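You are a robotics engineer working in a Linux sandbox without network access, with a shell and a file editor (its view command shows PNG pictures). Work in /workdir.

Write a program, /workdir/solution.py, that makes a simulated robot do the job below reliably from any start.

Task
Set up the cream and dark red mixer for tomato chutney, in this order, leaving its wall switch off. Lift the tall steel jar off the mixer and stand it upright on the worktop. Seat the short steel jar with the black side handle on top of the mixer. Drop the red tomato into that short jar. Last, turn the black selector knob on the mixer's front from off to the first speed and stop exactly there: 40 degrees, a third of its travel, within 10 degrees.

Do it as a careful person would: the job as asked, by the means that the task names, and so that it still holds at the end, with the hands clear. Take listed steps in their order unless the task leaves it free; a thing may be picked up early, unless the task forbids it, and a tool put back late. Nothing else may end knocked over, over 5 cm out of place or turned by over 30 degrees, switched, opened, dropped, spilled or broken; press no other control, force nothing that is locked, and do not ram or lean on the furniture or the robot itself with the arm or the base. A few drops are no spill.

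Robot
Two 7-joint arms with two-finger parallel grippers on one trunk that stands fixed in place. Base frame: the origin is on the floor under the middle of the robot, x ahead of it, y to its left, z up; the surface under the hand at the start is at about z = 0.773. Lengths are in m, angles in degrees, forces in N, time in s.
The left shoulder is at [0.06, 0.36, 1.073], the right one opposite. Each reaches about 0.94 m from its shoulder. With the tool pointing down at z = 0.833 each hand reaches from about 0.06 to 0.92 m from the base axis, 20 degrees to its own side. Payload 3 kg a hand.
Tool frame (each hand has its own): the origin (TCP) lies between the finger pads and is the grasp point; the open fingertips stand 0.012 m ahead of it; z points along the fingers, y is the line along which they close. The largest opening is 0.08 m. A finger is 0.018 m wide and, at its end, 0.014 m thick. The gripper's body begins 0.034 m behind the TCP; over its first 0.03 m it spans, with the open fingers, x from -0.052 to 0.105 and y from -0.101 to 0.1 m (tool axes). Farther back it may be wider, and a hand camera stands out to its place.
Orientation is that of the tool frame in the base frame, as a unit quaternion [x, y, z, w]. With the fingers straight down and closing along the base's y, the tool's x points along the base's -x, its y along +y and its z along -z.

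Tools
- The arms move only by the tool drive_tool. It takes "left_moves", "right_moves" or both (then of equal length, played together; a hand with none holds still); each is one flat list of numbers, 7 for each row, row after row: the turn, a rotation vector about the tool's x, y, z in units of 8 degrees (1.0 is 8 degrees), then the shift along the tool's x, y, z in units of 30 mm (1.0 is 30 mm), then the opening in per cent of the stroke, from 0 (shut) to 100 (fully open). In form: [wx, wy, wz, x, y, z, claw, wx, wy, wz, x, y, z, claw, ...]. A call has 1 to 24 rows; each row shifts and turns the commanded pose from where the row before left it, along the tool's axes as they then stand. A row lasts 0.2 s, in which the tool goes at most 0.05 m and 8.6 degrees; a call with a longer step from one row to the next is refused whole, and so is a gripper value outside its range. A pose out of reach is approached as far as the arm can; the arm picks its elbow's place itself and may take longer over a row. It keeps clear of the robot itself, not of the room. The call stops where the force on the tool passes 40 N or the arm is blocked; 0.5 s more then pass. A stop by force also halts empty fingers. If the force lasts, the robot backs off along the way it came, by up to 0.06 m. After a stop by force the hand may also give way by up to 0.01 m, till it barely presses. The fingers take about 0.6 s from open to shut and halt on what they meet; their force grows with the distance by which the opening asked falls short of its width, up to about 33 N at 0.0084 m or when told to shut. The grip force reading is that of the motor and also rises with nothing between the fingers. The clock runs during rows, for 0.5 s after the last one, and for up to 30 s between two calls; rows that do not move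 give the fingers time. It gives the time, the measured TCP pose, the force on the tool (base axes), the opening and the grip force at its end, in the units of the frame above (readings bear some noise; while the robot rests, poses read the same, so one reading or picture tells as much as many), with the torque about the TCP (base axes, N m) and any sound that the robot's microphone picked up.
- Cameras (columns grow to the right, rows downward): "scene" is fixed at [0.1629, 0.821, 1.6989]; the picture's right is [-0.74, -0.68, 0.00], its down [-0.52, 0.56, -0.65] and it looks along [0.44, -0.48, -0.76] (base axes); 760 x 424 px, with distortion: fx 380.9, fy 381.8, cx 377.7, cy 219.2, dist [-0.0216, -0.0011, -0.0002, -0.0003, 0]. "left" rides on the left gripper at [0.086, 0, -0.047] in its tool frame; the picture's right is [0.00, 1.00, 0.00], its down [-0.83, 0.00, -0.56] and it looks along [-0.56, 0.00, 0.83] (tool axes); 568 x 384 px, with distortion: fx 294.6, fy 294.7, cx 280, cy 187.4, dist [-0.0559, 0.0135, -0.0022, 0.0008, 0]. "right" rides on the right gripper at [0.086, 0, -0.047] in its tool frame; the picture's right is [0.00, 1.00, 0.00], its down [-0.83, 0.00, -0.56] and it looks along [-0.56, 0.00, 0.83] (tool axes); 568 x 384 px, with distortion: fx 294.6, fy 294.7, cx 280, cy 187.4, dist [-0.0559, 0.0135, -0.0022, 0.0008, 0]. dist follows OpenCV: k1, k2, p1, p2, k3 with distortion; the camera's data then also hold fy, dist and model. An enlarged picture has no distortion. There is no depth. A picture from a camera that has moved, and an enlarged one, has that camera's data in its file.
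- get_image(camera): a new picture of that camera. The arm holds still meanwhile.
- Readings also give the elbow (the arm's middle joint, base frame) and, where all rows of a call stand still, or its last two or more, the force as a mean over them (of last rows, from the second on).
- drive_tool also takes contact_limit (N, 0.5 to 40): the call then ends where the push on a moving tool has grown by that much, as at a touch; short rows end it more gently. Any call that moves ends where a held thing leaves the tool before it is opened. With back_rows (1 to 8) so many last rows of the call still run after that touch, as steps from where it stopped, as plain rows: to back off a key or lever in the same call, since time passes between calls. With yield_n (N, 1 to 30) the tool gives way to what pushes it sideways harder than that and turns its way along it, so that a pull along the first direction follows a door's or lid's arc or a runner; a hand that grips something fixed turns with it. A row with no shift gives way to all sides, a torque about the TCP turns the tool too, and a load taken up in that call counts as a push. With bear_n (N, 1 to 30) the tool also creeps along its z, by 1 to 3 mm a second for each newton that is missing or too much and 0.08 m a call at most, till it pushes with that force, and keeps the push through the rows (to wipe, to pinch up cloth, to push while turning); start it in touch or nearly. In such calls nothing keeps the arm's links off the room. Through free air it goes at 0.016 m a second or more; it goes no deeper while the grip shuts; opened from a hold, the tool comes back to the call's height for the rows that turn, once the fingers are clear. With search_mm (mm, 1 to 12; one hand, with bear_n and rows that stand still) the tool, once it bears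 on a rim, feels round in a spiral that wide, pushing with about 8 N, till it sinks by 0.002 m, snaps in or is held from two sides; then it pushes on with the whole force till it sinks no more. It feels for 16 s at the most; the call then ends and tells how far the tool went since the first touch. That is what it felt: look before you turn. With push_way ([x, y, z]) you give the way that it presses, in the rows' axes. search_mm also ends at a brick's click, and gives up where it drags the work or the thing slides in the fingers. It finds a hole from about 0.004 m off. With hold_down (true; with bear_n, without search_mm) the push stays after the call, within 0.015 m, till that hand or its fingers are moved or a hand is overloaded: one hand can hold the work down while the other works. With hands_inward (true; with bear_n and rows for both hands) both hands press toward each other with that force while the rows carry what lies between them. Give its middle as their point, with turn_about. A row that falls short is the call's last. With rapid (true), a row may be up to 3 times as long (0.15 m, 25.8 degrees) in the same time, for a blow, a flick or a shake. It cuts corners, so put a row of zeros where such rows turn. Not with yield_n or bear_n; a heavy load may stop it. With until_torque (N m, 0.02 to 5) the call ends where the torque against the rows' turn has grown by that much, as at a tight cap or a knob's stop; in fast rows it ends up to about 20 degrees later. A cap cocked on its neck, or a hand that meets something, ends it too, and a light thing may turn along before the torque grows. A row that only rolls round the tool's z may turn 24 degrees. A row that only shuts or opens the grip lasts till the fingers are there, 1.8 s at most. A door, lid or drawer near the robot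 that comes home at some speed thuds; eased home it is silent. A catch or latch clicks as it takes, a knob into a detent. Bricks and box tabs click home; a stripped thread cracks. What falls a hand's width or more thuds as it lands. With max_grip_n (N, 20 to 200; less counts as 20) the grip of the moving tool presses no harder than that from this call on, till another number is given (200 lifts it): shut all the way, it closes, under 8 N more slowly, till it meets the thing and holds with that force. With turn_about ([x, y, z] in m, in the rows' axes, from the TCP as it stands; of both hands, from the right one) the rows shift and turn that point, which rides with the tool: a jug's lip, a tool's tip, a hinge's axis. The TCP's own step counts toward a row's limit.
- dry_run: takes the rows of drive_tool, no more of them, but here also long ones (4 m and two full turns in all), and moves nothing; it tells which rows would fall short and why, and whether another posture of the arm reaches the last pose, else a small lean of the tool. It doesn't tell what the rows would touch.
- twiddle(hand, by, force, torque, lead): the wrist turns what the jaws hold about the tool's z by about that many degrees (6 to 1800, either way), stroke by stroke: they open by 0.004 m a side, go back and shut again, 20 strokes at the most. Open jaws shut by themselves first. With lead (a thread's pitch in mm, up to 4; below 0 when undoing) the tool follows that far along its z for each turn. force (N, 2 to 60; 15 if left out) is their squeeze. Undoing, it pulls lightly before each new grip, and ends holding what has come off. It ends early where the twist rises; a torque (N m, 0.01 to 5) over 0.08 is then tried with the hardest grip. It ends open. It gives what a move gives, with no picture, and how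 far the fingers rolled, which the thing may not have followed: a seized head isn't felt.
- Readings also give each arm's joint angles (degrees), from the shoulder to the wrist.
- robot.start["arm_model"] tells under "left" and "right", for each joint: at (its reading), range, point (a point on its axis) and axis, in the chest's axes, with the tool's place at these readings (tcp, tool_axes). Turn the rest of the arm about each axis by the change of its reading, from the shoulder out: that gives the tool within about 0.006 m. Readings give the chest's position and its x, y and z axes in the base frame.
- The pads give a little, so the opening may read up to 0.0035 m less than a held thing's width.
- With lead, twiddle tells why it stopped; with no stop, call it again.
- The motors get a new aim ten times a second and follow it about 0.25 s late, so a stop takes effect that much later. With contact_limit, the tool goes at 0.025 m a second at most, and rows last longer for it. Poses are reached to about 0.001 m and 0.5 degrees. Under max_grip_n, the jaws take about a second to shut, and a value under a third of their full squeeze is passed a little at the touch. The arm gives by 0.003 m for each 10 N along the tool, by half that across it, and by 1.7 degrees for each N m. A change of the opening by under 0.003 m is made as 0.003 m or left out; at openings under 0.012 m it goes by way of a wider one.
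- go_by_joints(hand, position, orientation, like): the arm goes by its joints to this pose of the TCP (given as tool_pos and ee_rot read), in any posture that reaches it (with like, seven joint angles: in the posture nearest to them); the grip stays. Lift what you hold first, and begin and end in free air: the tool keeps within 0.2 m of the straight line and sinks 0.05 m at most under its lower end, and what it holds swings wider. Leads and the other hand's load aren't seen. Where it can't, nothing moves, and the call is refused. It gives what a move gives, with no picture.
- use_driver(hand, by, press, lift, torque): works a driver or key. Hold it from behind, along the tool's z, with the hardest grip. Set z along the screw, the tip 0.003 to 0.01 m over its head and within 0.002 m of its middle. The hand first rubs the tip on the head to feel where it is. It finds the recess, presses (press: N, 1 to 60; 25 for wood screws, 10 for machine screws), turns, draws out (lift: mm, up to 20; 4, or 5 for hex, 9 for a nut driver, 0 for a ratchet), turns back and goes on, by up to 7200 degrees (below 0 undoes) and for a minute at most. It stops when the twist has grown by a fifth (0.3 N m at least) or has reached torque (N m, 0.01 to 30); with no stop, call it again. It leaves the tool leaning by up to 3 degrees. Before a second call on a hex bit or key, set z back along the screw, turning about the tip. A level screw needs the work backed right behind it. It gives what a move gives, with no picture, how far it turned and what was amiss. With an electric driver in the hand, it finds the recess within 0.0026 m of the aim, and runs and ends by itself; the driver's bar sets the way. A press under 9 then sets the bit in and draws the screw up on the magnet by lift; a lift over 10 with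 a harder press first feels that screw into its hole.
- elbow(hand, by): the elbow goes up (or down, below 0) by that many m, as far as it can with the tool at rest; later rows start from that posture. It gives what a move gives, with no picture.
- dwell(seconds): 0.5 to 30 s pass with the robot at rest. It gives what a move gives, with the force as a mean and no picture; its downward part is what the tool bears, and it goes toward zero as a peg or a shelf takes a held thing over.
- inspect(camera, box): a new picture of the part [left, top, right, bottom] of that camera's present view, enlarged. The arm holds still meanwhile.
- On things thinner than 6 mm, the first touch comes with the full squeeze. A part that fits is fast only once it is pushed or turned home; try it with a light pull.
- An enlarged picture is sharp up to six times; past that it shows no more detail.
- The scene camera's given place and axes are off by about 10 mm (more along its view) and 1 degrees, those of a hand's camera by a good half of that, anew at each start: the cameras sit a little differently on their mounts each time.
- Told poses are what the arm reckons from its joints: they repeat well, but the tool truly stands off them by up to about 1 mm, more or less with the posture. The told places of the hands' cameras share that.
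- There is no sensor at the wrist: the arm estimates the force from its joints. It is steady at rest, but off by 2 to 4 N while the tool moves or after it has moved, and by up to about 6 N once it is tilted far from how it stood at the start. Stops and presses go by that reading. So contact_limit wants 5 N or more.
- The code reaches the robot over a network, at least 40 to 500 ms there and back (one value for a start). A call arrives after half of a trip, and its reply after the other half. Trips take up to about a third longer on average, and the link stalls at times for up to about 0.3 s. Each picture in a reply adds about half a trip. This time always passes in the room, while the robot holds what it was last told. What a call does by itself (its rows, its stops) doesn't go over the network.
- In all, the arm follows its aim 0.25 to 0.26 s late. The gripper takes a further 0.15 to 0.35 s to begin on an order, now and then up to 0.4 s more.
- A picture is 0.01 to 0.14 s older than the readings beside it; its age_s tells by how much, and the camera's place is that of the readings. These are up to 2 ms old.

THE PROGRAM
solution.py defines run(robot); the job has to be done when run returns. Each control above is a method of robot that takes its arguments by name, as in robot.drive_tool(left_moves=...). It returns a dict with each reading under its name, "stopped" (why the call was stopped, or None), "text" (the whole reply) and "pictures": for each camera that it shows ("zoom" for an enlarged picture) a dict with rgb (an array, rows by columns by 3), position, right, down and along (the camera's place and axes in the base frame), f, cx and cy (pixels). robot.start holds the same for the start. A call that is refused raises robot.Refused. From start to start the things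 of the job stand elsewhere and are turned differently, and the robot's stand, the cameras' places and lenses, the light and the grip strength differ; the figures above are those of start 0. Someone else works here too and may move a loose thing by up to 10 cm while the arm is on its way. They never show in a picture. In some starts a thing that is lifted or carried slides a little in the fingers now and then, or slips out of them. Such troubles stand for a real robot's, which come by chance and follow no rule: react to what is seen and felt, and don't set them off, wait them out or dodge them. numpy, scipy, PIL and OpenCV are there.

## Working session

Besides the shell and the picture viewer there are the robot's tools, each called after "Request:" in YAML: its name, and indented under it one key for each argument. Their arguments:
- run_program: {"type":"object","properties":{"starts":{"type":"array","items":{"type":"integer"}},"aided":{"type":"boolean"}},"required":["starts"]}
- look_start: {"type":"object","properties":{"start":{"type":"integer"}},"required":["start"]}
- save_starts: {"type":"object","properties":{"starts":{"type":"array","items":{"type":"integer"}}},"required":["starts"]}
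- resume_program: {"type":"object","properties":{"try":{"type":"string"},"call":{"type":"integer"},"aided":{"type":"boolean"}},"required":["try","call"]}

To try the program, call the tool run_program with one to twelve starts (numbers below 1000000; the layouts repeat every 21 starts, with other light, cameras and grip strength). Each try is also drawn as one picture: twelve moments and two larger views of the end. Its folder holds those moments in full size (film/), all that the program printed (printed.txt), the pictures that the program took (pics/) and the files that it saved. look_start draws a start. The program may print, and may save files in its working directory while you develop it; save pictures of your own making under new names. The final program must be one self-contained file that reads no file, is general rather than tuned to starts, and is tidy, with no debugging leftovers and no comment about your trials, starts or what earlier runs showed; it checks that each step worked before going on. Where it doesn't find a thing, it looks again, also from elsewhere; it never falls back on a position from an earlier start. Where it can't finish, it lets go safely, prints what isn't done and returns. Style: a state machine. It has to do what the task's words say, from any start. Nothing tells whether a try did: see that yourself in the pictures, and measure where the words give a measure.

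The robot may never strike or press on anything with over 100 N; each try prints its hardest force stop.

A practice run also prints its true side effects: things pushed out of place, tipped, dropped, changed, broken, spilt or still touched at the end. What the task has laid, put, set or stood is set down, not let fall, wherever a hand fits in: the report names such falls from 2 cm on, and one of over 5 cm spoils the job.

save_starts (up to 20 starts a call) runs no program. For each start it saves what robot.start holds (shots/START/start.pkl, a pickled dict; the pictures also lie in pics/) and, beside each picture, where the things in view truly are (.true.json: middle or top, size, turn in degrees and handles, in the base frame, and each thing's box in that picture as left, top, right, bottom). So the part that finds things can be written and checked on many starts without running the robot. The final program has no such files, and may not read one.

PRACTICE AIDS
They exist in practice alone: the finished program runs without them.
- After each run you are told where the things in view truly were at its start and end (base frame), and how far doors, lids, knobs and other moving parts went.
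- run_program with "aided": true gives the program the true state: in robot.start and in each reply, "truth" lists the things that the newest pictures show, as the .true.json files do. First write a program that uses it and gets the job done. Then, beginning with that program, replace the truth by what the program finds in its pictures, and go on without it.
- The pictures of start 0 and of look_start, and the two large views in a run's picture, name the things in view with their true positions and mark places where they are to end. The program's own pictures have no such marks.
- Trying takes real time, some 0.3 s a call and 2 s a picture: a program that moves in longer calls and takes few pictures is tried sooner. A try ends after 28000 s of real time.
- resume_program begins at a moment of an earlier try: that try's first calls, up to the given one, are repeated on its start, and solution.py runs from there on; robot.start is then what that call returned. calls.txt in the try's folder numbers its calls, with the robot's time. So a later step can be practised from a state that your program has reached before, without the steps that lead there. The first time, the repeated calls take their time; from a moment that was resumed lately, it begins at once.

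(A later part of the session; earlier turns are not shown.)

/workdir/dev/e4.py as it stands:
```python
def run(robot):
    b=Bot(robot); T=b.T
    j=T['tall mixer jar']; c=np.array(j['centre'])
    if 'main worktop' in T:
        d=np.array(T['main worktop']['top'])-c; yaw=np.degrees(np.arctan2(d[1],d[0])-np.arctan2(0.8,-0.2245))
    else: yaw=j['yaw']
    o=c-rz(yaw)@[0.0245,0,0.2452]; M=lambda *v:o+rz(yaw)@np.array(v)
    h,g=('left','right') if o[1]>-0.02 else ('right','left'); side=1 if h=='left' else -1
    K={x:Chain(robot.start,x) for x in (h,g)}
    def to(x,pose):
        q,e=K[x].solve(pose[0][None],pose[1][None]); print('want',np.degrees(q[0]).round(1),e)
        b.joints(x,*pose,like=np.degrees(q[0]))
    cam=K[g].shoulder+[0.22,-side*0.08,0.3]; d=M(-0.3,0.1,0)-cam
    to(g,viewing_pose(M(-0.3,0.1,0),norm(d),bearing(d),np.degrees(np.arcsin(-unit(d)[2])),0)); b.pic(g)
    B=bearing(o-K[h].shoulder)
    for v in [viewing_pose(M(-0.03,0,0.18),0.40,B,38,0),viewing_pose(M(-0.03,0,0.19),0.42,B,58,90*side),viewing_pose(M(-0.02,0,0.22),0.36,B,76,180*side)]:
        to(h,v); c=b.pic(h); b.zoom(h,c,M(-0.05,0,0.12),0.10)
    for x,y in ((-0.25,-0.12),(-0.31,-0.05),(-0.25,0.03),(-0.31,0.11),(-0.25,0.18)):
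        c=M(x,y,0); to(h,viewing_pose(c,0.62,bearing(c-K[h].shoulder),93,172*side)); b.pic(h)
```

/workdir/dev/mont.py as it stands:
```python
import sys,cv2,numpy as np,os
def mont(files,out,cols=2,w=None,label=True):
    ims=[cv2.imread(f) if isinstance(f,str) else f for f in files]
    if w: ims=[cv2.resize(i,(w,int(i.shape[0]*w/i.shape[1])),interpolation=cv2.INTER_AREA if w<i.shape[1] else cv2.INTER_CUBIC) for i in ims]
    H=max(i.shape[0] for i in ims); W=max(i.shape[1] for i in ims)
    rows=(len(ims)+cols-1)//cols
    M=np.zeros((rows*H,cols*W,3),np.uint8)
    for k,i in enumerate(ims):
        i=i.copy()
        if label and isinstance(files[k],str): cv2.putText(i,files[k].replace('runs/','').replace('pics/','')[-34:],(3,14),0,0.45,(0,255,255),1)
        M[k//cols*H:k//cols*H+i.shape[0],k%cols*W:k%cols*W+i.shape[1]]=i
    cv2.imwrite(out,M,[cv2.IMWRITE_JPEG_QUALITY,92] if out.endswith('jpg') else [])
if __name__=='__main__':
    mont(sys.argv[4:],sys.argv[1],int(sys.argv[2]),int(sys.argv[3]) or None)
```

Request:
run_program:
  starts: [0,9,10,3]
  aided: true

```text
start 0: the program ran to its end; ended at 24 s after 21 calls; force stops 0; side effects: none; picture: runs/007_start0/film.png
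truly, at the start (base frame, m): tall mixer jar middle [0.861, -0.07, 1.018], turned 7.0 degrees; main worktop top [0.545, 0.698, 0.773], turned 7.0 degrees; small mixer jar middle [0.64, -0.106, 0.826], turned 91.0 degrees; ripe tomato middle [0.448, 0.106, 0.791], turned -83.0 degrees; mixer speed knob middle [0.726, -0.086, 0.841], turned to 0.0 degrees (shut 0.0, open 120.0); kadhi ladle middle [0.908, 0.379, 1.248], turned -83.0 degrees; tall mixer jar lid middle [0.837, -0.073, 1.125], turned 7.0 degrees; flour sieve middle [0.893, 0.495, 1.303], turned -83.0 degrees; pressure cooker lid middle [0.622, -0.447, 1.069], turned 157.0 degrees; puri press lid middle [0.6, 0.375, 0.897], turned to 110.0 degrees (shut 0.0, open 110.0); brass pestle middle [0.692, 0.212, 0.861], turned 7.0 degrees; coconut scraper crank middle [0.878, 0.314, 0.913], turned to -0.4 degrees (shut 0.0, open 360.0); pressure cooker middle [0.633, -0.452, 0.97], turned 157.0 degrees; bhaji masher middle [0.878, 0.611, 1.256], turned -83.0 degrees; brass mortar middle [0.58, 0.229, 0.816], turned 7.0 degrees; peeled chikoo middle [0.688, 0.349, 0.796], turned 4.0 degrees
truly, at the end (base frame, m): tall mixer jar middle [0.861, -0.07, 1.018], turned 7.0 degrees; main worktop top [0.545, 0.698, 0.773], turned 7.0 degrees; small mixer jar middle [0.64, -0.106, 0.826], turned 91.0 degrees; mixer jar seat top [0.837, -0.073, 0.933], turned 7.0 degrees; ripe tomato middle [0.448, 0.106, 0.791], turned -83.0 degrees; mixer speed knob middle [0.726, -0.086, 0.841], turned to 0.0 degrees (shut 0.0, open 120.0); tall mixer jar lid middle [0.837, -0.073, 1.125], turned 7.0 degrees
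truly, parts that move: mixer speed knob turns from 0 (shut) to 120 (open) degrees: 0 at the start, 0 to 0 on the way, 0 at the end; puri press lid turns from 0 (shut) to 110 (open) degrees: 110 at the start, 110 to 110 on the way, 110 at the end; coconut scraper crank turns from 0 (shut) to 360 (open) degrees: -0.4 at the start, -0.4 to -0.4 on the way, -0.4 at the end; mixer wall switch turns from -11 (shut) to 11 (open) degrees: -11 at the start, -11 to -11 on the way, -11 at the end
want [ -4.1 -47.6  -0.5 120.8   5.5 104.2 -64.1] [51.3714]
joints t 2.6 p [0.324  0.3611 1.336 ] err [0.0384 0.5883 0.2579] [-0.3 -0.3 -0.1] F [1.3, -0.1, 1.4] T [-0.01, 0.26, -0.04] w 0.08 g 0.0 q [-5.7, -47.8, 0.2, 120.8, 6.2, 104.1, -64.9] None []
want [ 21.1  -7.1  -0.  116.   -0.3  53.3   0.9] [53.3382]
joints t 4.9 p [ 0.6013 -0.1524  1.1809] err [-0.2176 -0.0867  0.2957] [ 0.1  0.1 -0.1] F [-0.3, 0.1, -0.5] T [-0.05, -0.07, 0.11] w 0.08 g 0.0 q [19.8, -7.1, 1.2, 115.9, -0.2, 53.5, 0.7] None []
want [ 35.   -0.3   0.  103.4 -46.6  64.3 -48.8] [64.3393]
joints t 7.9 p [ 0.6261 -0.0946  1.2455] err [0.1381 0.9988 0.4797] [-0.1  0.2 -0.3] F [-1.4, 1.4, 0.5] T [-0.2, -0.06, 0.0] w 0.08 g 0.0 q [25.5, -0.1, 9.6, 103.1, -46.7, 64.6, -49.2] None []
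want [  20.7    3.     0.   108.7   -0.8   20.1 -179. ] [20.1005]
joints t 12.7 p [ 0.7145 -0.1132  1.2465] err [ 0.2795 -0.0687 -0.1685] [-0.1 -0.1 -0. ] F [-0.1, 2.6, 0.6] T [-0.28, 0.01, -0.12] w 0.08 g 0.1 q [14.9, 3.1, 5.8, 108.5, -1.5, 20.5, -178.6] None []
want [  16.8  -19.6   -0.3  115.7   -7.1   53.3 -167.3] [41.698]
joints t 16.0 p [ 0.5852 -0.2194  1.3075] err [ 0.2168 -0.2137  0.3249] [-0.  -0.  -0.1] F [1.4, 2.6, 1.0] T [-0.17, 0.2, -0.07] w 0.08 g 0.0 q [15.7, -19.6, 0.6, 115.6, -6.5, 53.4, -167.8] None []
want [  26.1  -27.4   -0.6  122.4   -7.4   54.4 -166.9] [42.0625]
joints t 18.4 p [ 0.5176 -0.1599  1.3072] err [ 0.4623 -0.6181  0.0249] [ 0.   0.1 -0. ] F [0.1, 1.2, -0.8] T [-0.08, 0.04, 0.05] w 0.08 g 0.0 q [25.1, -27.3, 0.1, 122.5, -6.8, 54.2, -167.5] None []
want [  30.8  -12.8   -0.1  109.1   -6.9   53.2 -167.6] [41.4474]
joints t 20.3 p [ 0.5679 -0.0747  1.3064] err [ 0.3367 -0.118  -0.7751] [-0.1 -0.2  0.3] F [-0.1, -0.5, -1.6] T [0.06, -0.11, 0.01] w 0.08 g 0.1 q [28.0, -12.8, 2.4, 109.0, -6.1, 53.2, -167.8] None []
want [  40.5  -15.9   -0.2  112.2   -7.    53.2 -167.4] [41.557]
joints t 21.9 p [ 0.4991 -0.0048  1.3069] err [-0.1931  0.1629 -0.2751] [-0.2  0.1  0.2] F [1.3, 2.1, -0.3] T [-0.11, 0.08, 0.09] w 0.08 g 0.0 q [40.0, -15.9, 0.4, 112.3, -6.9, 53.1, -167.2] None []
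want [  42.5   -0.    -0.    94.8   -6.6   54.6 -168. ] [40.9534]
joints t 23.8 p [0.5515 0.0706 1.3073] err [ 0.5347 -0.2546  0.1249] [ 0.2 -0.1  0.1] F [0.9, 2.5, 0.2] T [-0.29, 0.11, -0.07] w 0.08 g 0.0 q [40.8, 0.1, 1.6, 94.5, -6.3, 54.9, -168.2] None []

start 9: the program ran to its end; ended at 24 s after 21 calls; force stops 0; side effects: none; picture: runs/007_start9/film.png
truly, at the start (base frame, m): tall mixer jar middle [0.86, 0.08, 1.029], turned 5.0 degrees; main worktop top [0.563, 0.856, 0.783], turned 5.0 degrees; small mixer jar middle [0.581, 0.22, 0.836], turned 135.0 degrees; mixer jar seat top [0.836, 0.078, 0.943], turned 5.0 degrees; ripe tomato middle [0.398, 0.306, 0.801], turned 40.0 degrees; mixer speed knob middle [0.725, 0.067, 0.851], turned to 0.0 degrees (shut 0.0, open 120.0); tall mixer jar lid middle [0.836, 0.078, 1.135], turned 5.0 degrees; puri press lid middle [0.61, 0.532, 0.907], turned to 110.0 degrees (shut 0.0, open 110.0); pressure cooker lid middle [0.612, -0.291, 1.079], turned 155.0 degrees
truly, at the end (base frame, m): tall mixer jar middle [0.86, 0.08, 1.029], turned 5.0 degrees; main worktop top [0.563, 0.856, 0.783], turned 5.0 degrees; small mixer jar middle [0.581, 0.22, 0.836], turned 135.0 degrees; mixer jar seat top [0.836, 0.078, 0.943], turned 5.0 degrees; ripe tomato middle [0.398, 0.306, 0.801], turned 40.0 degrees; mixer speed knob middle [0.725, 0.067, 0.851], turned to 0.0 degrees (shut 0.0, open 120.0); tall mixer jar lid middle [0.836, 0.078, 1.135], turned 5.0 degrees
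truly, parts that move: mixer speed knob turns from 0 (shut) to 120 (open) degrees: 0 at the start, 0 to 0 on the way, 0 at the end; puri press lid turns from 0 (shut) to 110 (open) degrees: 110 at the start, 110 to 110 on the way, 110 at the end
want [-10.5 -49.    0.3 120.5  13.5 105.2 -73.6] [49.9691]
joints t 3.5 p [ 0.3164 -0.3536  1.3471] err [-0.1626 -0.5757  0.2917] [ 0.1 -0.  -0. ] F [-0.9, -0.6, -0.7] T [-0.07, 0.03, 0.11] w 0.0801 g 0.0 q [-10.8, -49.0, 0.3, 120.4, 13.6, 105.3, -74.0] None []
want [ 21.4  -7.4  -0.  114.7  -0.5  54.9   1.6] [54.94]
joints t 5.5 p [0.5999 0.1496 1.1908] err [-0.0687 -0.2482 -0.8043] [-0.1  0.2  0.1] F [0.5, 0.4, -0.3] T [0.06, -0.05, -0.05] w 0.0801 g 0.2 q [20.2, -7.3, 1.2, 114.6, -0.4, 55.1, 1.4] None []
want [ 35.5  -0.1   0.  101.7 -46.2  65.9 -49.5] [65.9385]
joints t 8.1 p [0.6244 0.093  1.2559] err [-0.3195 -0.2667 -0.1203] [ 0.1 -0.2  0.1] F [0.6, 0.7, 0.3] T [-0.12, 0.12, -0.12] w 0.0801 g 0.0 q [25.9, -0.2, 9.5, 101.7, -45.9, 65.9, -49.7] None []
want [  20.7    2.5    0.   107.7   -1.4   21.6 -178.3] [21.6172]
joints t 12.6 p [0.7128 0.1132 1.2577] err [-0.1016 -0.1059  0.0315] [-0.   0.1  0.1] F [-0.1, -0.5, -0.7] T [0.19, -0.17, -0.08] w 0.0801 g 0.2 q [15.7, 2.5, 5.1, 107.8, -1.6, 21.5, -178.2] None []
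want [  40.     3.3    0.    89.1   -6.4   57.  -168.4] [40.6185]
joints t 14.9 p [ 0.5811 -0.0604  1.3182] err [ 0.096  -0.9416  0.0249] [ 0.  -0.1  0.3] F [1.7, 0.1, -1.3] T [0.12, -0.05, 0.0] w 0.0801 g 0.1 q [25.9, 3.5, 14.8, 88.8, -7.6, 57.3, -167.9] None []
want [  39.5  -13.5   -0.1  108.1   -6.8   54.8 -167.7] [41.2758]
joints t 16.8 p [0.5148 0.0048 1.3182] err [0.0502 0.3269 0.0249] [ 0.1  0.2 -0.1] F [-1.0, 0.1, -1.1] T [0.03, -0.26, 0.05] w 0.0801 g 0.0 q [38.9, -13.6, 0.4, 108.3, -6.7, 54.5, -167.7] None []
want [  29.8  -13.8   -0.1  108.4   -6.8   54.8 -167.7] [41.2863]
joints t 18.5 p [0.5662 0.0873 1.3179] err [-0.3535  0.5432 -0.2751] [-0.1  0.   0.1] F [-1.5, -0.5, -2.2] T [0.09, -0.32, -0.16] w 0.0801 g 0.1 q [30.3, -13.9, -0.5, 108.7, -6.9, 54.6, -167.8] None []
want [  27.2  -29.9   -0.7  122.8   -7.5   56.6 -167. ] [42.0436]
joints t 20.9 p [0.5002 0.1595 1.3187] err [ 0.8409 -0.2076  0.5249] [-0.   0.1 -0. ] F [0.8, 0.5, -0.1] T [0.12, -0.01, -0.09] w 0.0801 g 0.1 q [28.7, -29.8, -1.8, 122.7, -8.3, 56.6, -166.4] None []
want [  16.8  -25.4   -0.5  119.1   -7.2   55.7 -167.2] [41.7687]
joints t 23.1 p [0.5531 0.2321 1.3179] err [ 0.3135  0.1927 -0.2751] [-0.2  0.1  0.1] F [-0.2, 0.4, -0.8] T [-0.06, -0.18, 0.01] w 0.0801 g 0.0 q [17.6, -25.4, -1.1, 119.2, -7.5, 55.6, -167.2] None []

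start 10: the program ran to its end; ended at 20 s after 21 calls; force stops 0; side effects: none; picture: runs/007_start10/film.png
truly, at the start (base frame, m): tall mixer jar middle [0.812, -0.318, 1.013], turned -3.0 degrees; main worktop top [0.636, 0.493, 0.768], turned -3.0 degrees; small mixer jar middle [0.358, -0.208, 0.82], turned -91.0 degrees; mixer jar seat top [0.788, -0.317, 0.928], turned -3.0 degrees; ripe tomato middle [0.492, -0.09, 0.786], turned 86.0 degrees; mixer speed knob middle [0.676, -0.31, 0.836], turned to 0.0 degrees (shut 0.0, open 120.0); tall mixer jar lid middle [0.788, -0.317, 1.119], turned -3.0 degrees; pressure cooker lid middle [0.511, -0.648, 1.063], turned 147.0 degrees; kadhi ladle middle [0.937, 0.115, 1.242], turned -93.0 degrees; flour sieve middle [0.943, 0.232, 1.298], turned -93.0 degrees; puri press lid middle [0.633, 0.166, 0.892], turned to 110.0 degrees (shut 0.0, open 110.0); pressure cooker middle [0.521, -0.654, 0.965], turned 147.0 degrees; bhaji masher middle [0.948, 0.349, 1.251], turned -93.0 degrees; mixer grinder middle [0.788, -0.317, 0.859], turned -93.0 degrees; brass pestle middle [0.696, -0.011, 0.855], turned -3.0 degrees
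truly, at the end (base frame, m): tall mixer jar middle [0.812, -0.318, 1.013], turned -3.0 degrees; main worktop top [0.636, 0.493, 0.768], turned -3.0 degrees; small mixer jar middle [0.358, -0.208, 0.82], turned -91.0 degrees; ripe tomato middle [0.492, -0.09, 0.786], turned 86.0 degrees; mixer speed knob middle [0.676, -0.31, 0.836], turned to 0.0 degrees (shut 0.0, open 120.0); tall mixer jar lid middle [0.788, -0.317, 1.119], turned -3.0 degrees
truly, parts that move: mixer speed knob turns from 0 (shut) to 120 (open) degrees: 0 at the start, 0 to 0 on the way, 0 at the end; puri press lid turns from 0 (shut) to 110 (open) degrees: 110 at the start, 110 to 110 on the way, 110 at the end
want [-10.5 -49.4  -0.  120.4  14.3 106.6 -77.6] [49.5548]
joints t 3.1 p [0.3102 0.3498 1.3481] err [ 0.0943 -0.453   0.0234] [-0.  -0.1  0.1] F [-1.0, -0.2, -0.2] T [-0.19, -0.18, -0.04] w 0.08 g 0.1 q [-10.0, -49.5, -0.3, 120.4, 14.3, 106.5, -77.2] None []
want [  2.8 -24.6   0.9 133.9   0.4  52.9   0.1] [40.0969]
joints t 4.8 p [ 0.5393 -0.3271  1.1755] err [ 0.2679  0.6661 -0.1043] [0.3 0.1 0.1] F [-0.3, -0.3, 0.6] T [-0.05, -0.01, 0.02] w 0.08 g 0.0 q [2.3, -24.6, 1.6, 133.8, 0.2, 53.0, 0.5] None []
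want [ 20.8 -17.2   0.  121.9 -47.4  65.2 -45.5] [52.0817]
joints t 6.9 p [ 0.5792 -0.2801  1.2398] err [ 0.301   0.4994 -0.2203] [ 0.1  0.  -0.3] F [-3.1, 1.1, -3.2] T [-0.39, -0.26, 0.07] w 0.08 g 0.0 q [20.0, -17.1, 0.8, 121.9, -47.2, 65.0, -45.9] None []
want [   4.3  -14.    -0.7  128.8   -1.    17.1 -179. ] [17.0913]
joints t 11.0 p [ 0.6584 -0.3217  1.2416] err [ 0.0027  0.1447 -0.0685] [-0.1 -0.2 -0.1] F [-2.3, 2.1, -1.6] T [-0.33, -0.07, -0.16] w 0.08 g 0.1 q [7.8, -14.1, -4.2, 128.7, -3.6, 17.3, -177.3] None []
want [  -3.5  -34.6   -1.   128.7   -8.    55.5 -166.4] [42.6269]
joints t 13.7 p [ 0.5157 -0.4122  1.3025] err [0.2784 0.872  0.3249] [ 0.1 -0.1 -0. ] F [-1.8, 1.0, -1.5] T [-0.22, -0.12, 0.05] w 0.08 g 0.0 q [-0.5, -34.6, -3.1, 128.5, -9.9, 55.8, -164.8] None []
want [   7.6  -45.3   -1.7  135.5   -9.2   59.5 -165.2] [38.5377]
joints t 15.6 p [ 0.4588 -0.3422  1.3019] err [ 0.1972 -0.0572 -0.2751] [-0.1  0.1  0.1] F [-0.4, 0.1, -1.1] T [-0.29, -0.05, 0.02] w 0.08 g 0.1 q [9.2, -45.3, -2.8, 135.5, -10.6, 59.6, -164.1] None []
want [  14.1  -32.3   -0.9  127.    -7.8   54.8 -166.6] [42.4492]
joints t 16.9 p [ 0.5225 -0.2679  1.3022] err [-0.1     0.5602  0.0249] [-0.2 -0.1  0.1] F [-2.2, -0.1, -1.3] T [-0.08, -0.34, 0.04] w 0.08 g 0.1 q [14.8, -32.3, -1.3, 126.9, -8.5, 55.1, -165.8] None []
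want [  26.5  -37.6   -1.2  130.7   -8.3   56.4 -166.1] [42.8884]
joints t 18.1 p [ 0.4663 -0.1874  1.302 ] err [-0.9102  1.1306 -0.1751] [-0.1 -0.1 -0.2] F [-0.9, -0.6, -1.2] T [0.07, -0.17, 0.1] w 0.08 g 0.0 q [27.3, -37.6, -1.6, 130.7, -9.0, 56.6, -165.6] None []
want [  28.6  -22.5   -0.4  119.    -7.2   52.9 -167.1] [41.8946]
joints t 19.5 p [ 0.5316 -0.123   1.3023] err [0.2421 0.4492 0.1249] [-0.  -0.3  0.1] F [-0.6, -1.1, -1.6] T [-0.11, -0.13, 0.03] w 0.08 g 0.1 q [29.7, -22.3, -1.3, 118.7, -7.8, 53.5, -166.5] None []

start 3: the program ran to its end; ended at 26 s after 21 calls; force stops 0; side effects: none; picture: runs/007_start3/film.png
truly, at the start (base frame, m): tall mixer jar middle [0.859, -0.198, 1.024], turned -2.0 degrees; small mixer jar middle [0.478, -0.027, 0.832], turned 152.0 degrees; mixer jar seat top [0.835, -0.198, 0.939], turned -2.0 degrees; ripe tomato middle [0.369, -0.272, 0.797], turned 106.0 degrees; mixer speed knob middle [0.723, -0.195, 0.847], turned to 0.0 degrees (shut 0.0, open 120.0); puri press lid middle [0.665, 0.28, 0.903], turned to 110.0 degrees (shut 0.0, open 110.0); brass pestle middle [0.733, 0.105, 0.867], turned -2.0 degrees; brass mortar middle [0.624, 0.138, 0.822], turned -2.0 degrees; coconut scraper crank middle [0.931, 0.179, 0.919], turned to -0.4 degrees (shut 0.0, open 360.0); pressure cooker lid middle [0.569, -0.537, 1.075], turned 148.0 degrees; peeled chikoo middle [0.748, 0.241, 0.803], turned -5.0 degrees; tall mixer jar lid middle [0.835, -0.198, 1.131], turned -2.0 degrees; small steel bowl middle [0.757, 0.246, 0.795], turned 86.0 degrees; peppercorn cup middle [0.79, -0.016, 0.817], turned 4.0 degrees; pressure cooker middle [0.579, -0.543, 0.976], turned 148.0 degrees; coconut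 scraper middle [0.914, 0.14, 0.857], turned 178.0 degrees
truly, at the end (base frame, m): tall mixer jar middle [0.859, -0.198, 1.024], turned -2.0 degrees; main worktop top [0.656, 0.607, 0.779], turned -2.0 degrees; small mixer jar middle [0.478, -0.027, 0.832], turned 152.0 degrees; mixer jar seat top [0.835, -0.198, 0.939], turned -2.0 degrees; ripe tomato middle [0.369, -0.272, 0.797], turned 106.0 degrees; mixer speed knob middle [0.723, -0.195, 0.847], turned to 0.0 degrees (shut 0.0, open 120.0); tall mixer jar lid middle [0.835, -0.198, 1.131], turned -2.0 degrees
truly, parts that move: mixer speed knob turns from 0 (shut) to 120 (open) degrees: 0 at the start, 0 to 0 on the way, 0 at the end; puri press lid turns from 0 (shut) to 110 (open) degrees: 110 at the start, 110 to 110 on the way, 110 at the end; coconut scraper crank turns from 0 (shut) to 360 (open) degrees: -0.4 at the start, -0.4 to -0.4 on the way, -0.4 at the end
want [ -9.4 -48.5   0.7 120.6  10.8 104.5 -69.8] [50.5151]
joints t 3.0 p [0.3204 0.3567 1.3423] err [-0.4848  0.2819 -0.0518] [ 0.  -0.1 -0.1] F [0.7, 1.8, 0.1] T [-0.24, 0.05, -0.05] w 0.0802 g 0.2 q [-9.4, -48.6, 0.6, 120.8, 10.9, 104.4, -69.6] None []
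want [ 12.7 -13.6  -0.  122.   -0.3  53.8   1. ] [52.0421]
joints t 5.2 p [ 0.5901 -0.2415  1.1863] err [-0.1639 -0.3541 -0.3043] [-0.   0.1 -0.1] F [0.0, 0.4, 2.1] T [-0.13, 0.16, 0.14] w 0.0802 g 0.1 q [11.3, -13.6, 1.2, 122.0, 0.1, 53.9, 0.5] None []
want [ 27.7  -6.5   0.  109.6 -46.7  65.1 -48. ] [64.3878]
joints t 8.4 p [ 0.6231 -0.1887  1.2508] err [ 0.3437 -0.0737 -0.2203] [ 0.   0.1 -0.3] F [0.2, -2.5, -0.9] T [-0.27, -0.04, 0.25] w 0.0802 g 0.1 q [20.8, -6.6, 6.5, 109.7, -45.9, 64.6, -48.9] None []
want [  12.4   -3.5   -0.1  115.7   -0.9   19.6 -178.9] [19.6475]
joints t 13.5 p [ 0.7074 -0.2191  1.2525] err [-0.0908 -0.1497 -0.1685] [0.1 0.1 0.1] F [-0.4, -0.9, 0.7] T [-0.06, 0.18, 0.25] w 0.0802 g 0.0 q [22.0, -3.6, -9.7, 115.8, -2.2, 19.5, -178.0] None []
want [   8.6  -25.9   -0.5  120.3   -7.3   55.  -167.1] [41.8712]
joints t 17.1 p [ 0.5631 -0.3035  1.3132] err [-0.5134  0.2673  0.0249] [-0.1 -0.  -0.1] F [1.0, -1.8, -1.5] T [0.11, -0.05, 0.22] w 0.0802 g 0.1 q [10.3, -25.9, -1.7, 120.3, -8.3, 55.2, -166.4] None []
want [  18.9  -33.5   -1.   126.3   -7.8   56.8 -166.6] [42.3798]
joints t 19.6 p [ 0.5059 -0.2345  1.313 ] err [ 0.3251 -0.0011 -0.1751] [0.1 0.  0.1] F [1.3, -0.7, 0.4] T [-0.01, 0.2, 0.13] w 0.0802 g 0.0 q [19.1, -33.5, -1.1, 126.3, -7.8, 56.7, -166.5] None []
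want [  23.4  -18.9   -0.2  114.2   -7.    54.2 -167.4] [41.555]
joints t 21.8 p [ 0.5686 -0.1582  1.3123] err [ 0.3623  0.2736 -0.8751] [-0.2 -0.1 -0.1] F [-0.5, -2.3, -0.1] T [0.09, -0.05, 0.28] w 0.0802 g 0.0 q [22.3, -18.8, 0.7, 114.1, -6.8, 54.3, -167.5] None []
want [  33.8  -21.6   -0.3  116.6   -7.1   54.4 -167.3] [41.665]
joints t 23.7 p [ 0.512  -0.0794  1.3123] err [ 0.6509  0.1249 -0.8751] [-0.1  0.1  0. ] F [1.1, -1.6, -1.4] T [0.11, 0.07, 0.28] w 0.0802 g 0.1 q [33.9, -21.5, -0.5, 116.7, -7.2, 54.3, -167.2] None []
want [  35.4   -5.9   -0.   100.7   -6.7   54.5 -167.9] [41.0792]
joints t 25.8 p [ 0.5742 -0.0121  1.3129] err [ 0.3038  0.2541 -0.2751] [0.2 0.  0.1] F [0.4, -1.9, -1.0] T [0.13, -0.02, 0.21] w 0.0802 g 0.0 q [34.9, -5.9, 0.4, 100.8, -6.4, 54.4, -168.0] None []
```

```bash
cd /workdir; P=runs/007_start9/pics; python3 dev/mont.py view/a.jpg 3 0 $(ls $P/*.png | grep -v 000_ | head -8) $(ls $P/*.png | tail -2 | head -1); cat $P/005*.json; ls $P
```

```text
{"position": [0.5089, 0.1818, 1.2105], "right": [0.3433, 0.9392, -0.0012], "down": [0.5788, -0.2106, 0.7877], "along": [0.7397, -0.2712, -0.616], "f": 294.6, "cx": 280.0, "cy": 187.4, "fy": 294.7, "dist": [-0.0559, 0.0135, -0.0022, 0.0008, 0], "model": "radial", "age_s": 0.048}000_left.json
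000_left.png
000_right.json
000_right.png
000_scene.json
000_scene.png
002_right.json
002_right.png
005_left.json
005_left.png
006_zoom.json
006_zoom.png
008_left.json
008_left.png
009_zoom.json
009_zoom.png
012_left.json
012_left.png
013_zoom.json
013_zoom.png
015_left.json
015_left.png
017_left.json
017_left.png
020_left.json
020_left.png
022_left.json
022_left.png
024_left.json
024_left.png
```

View /workdir/view/a.jpg

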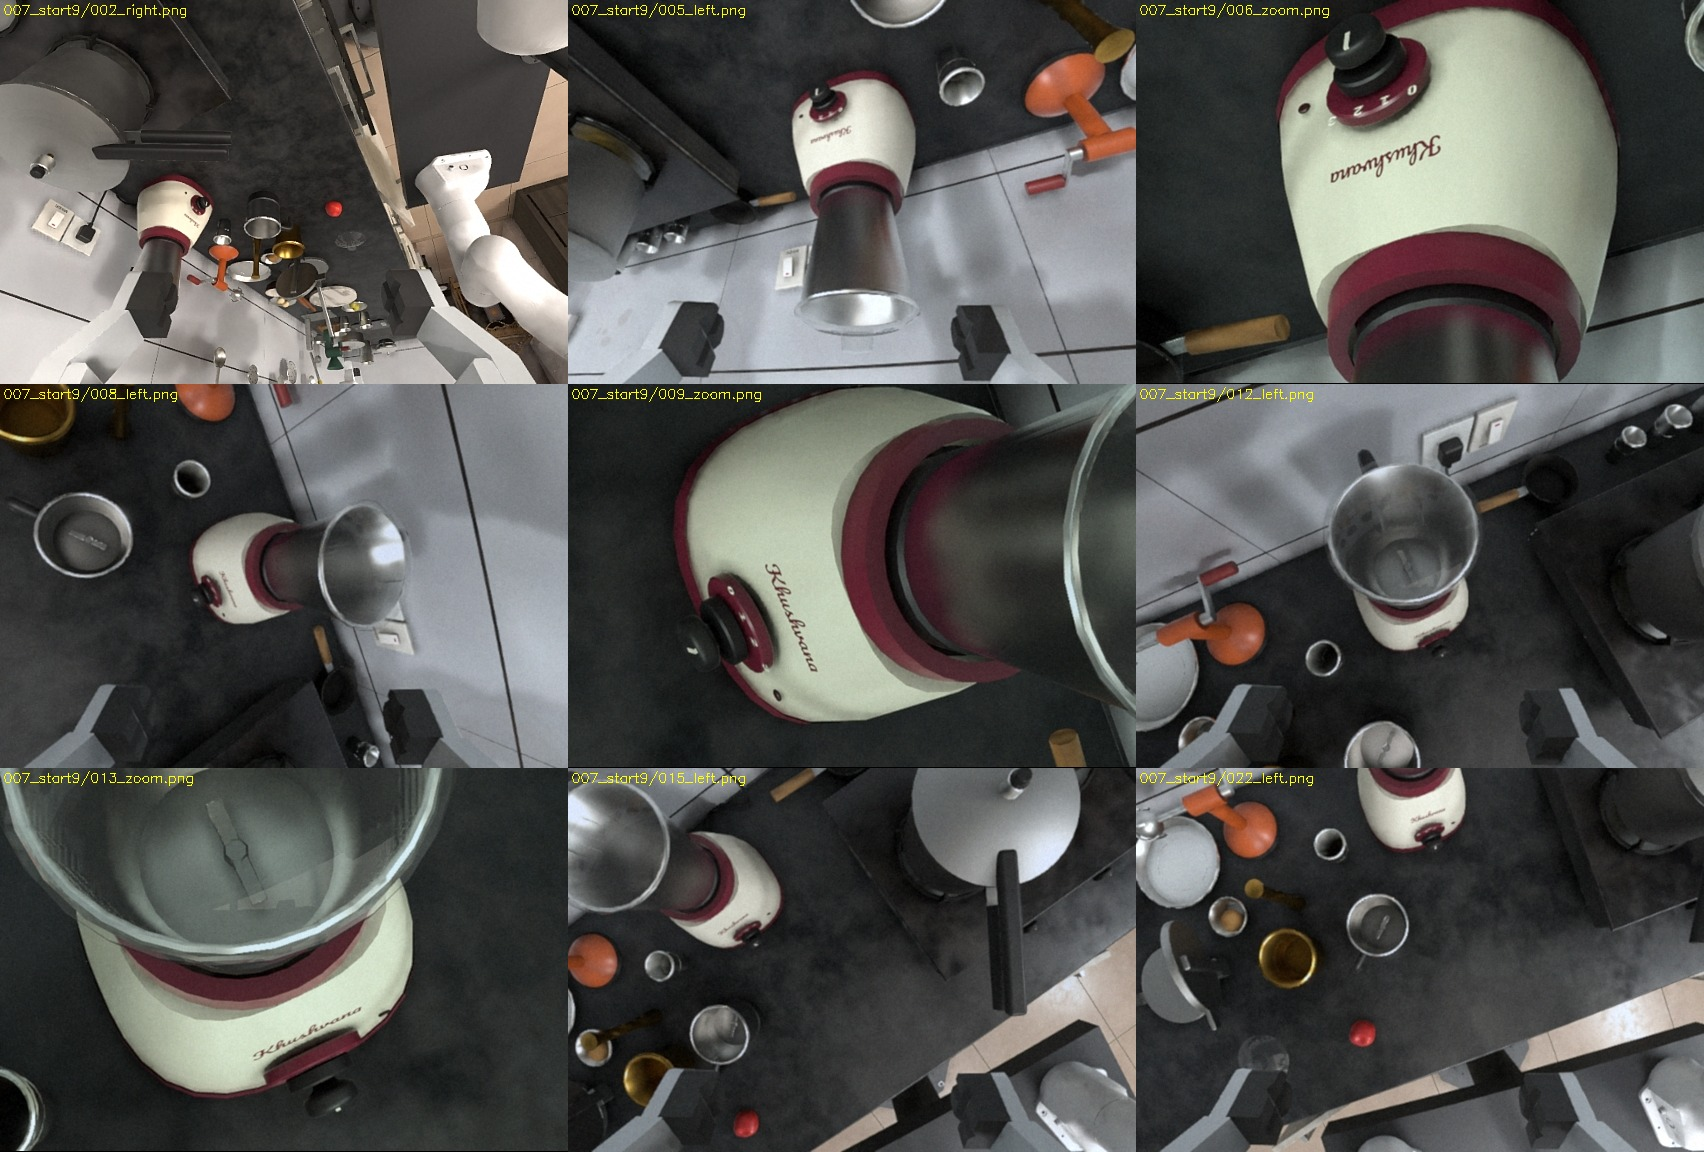

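```bash
cd /workdir && sed -i "s/; print('want',np.degrees(q\[0\]).round(1),e)//; s/viewing_pose(M(-0.02,0,0.22),0.36,B,76,180\*side)/viewing_pose(M(-0.04,0,0.16),0.46,B,64,160*side)/; s/0.42,B,58,90\*side/0.42,B,55,80*side/" dev/e4.py && echo "Bot.show=lambda *a:None" >> dev/e4.py && cat dev/lib0.py src/a_base.py dev/e4.py > solution.py
```

```text
(no output)
```

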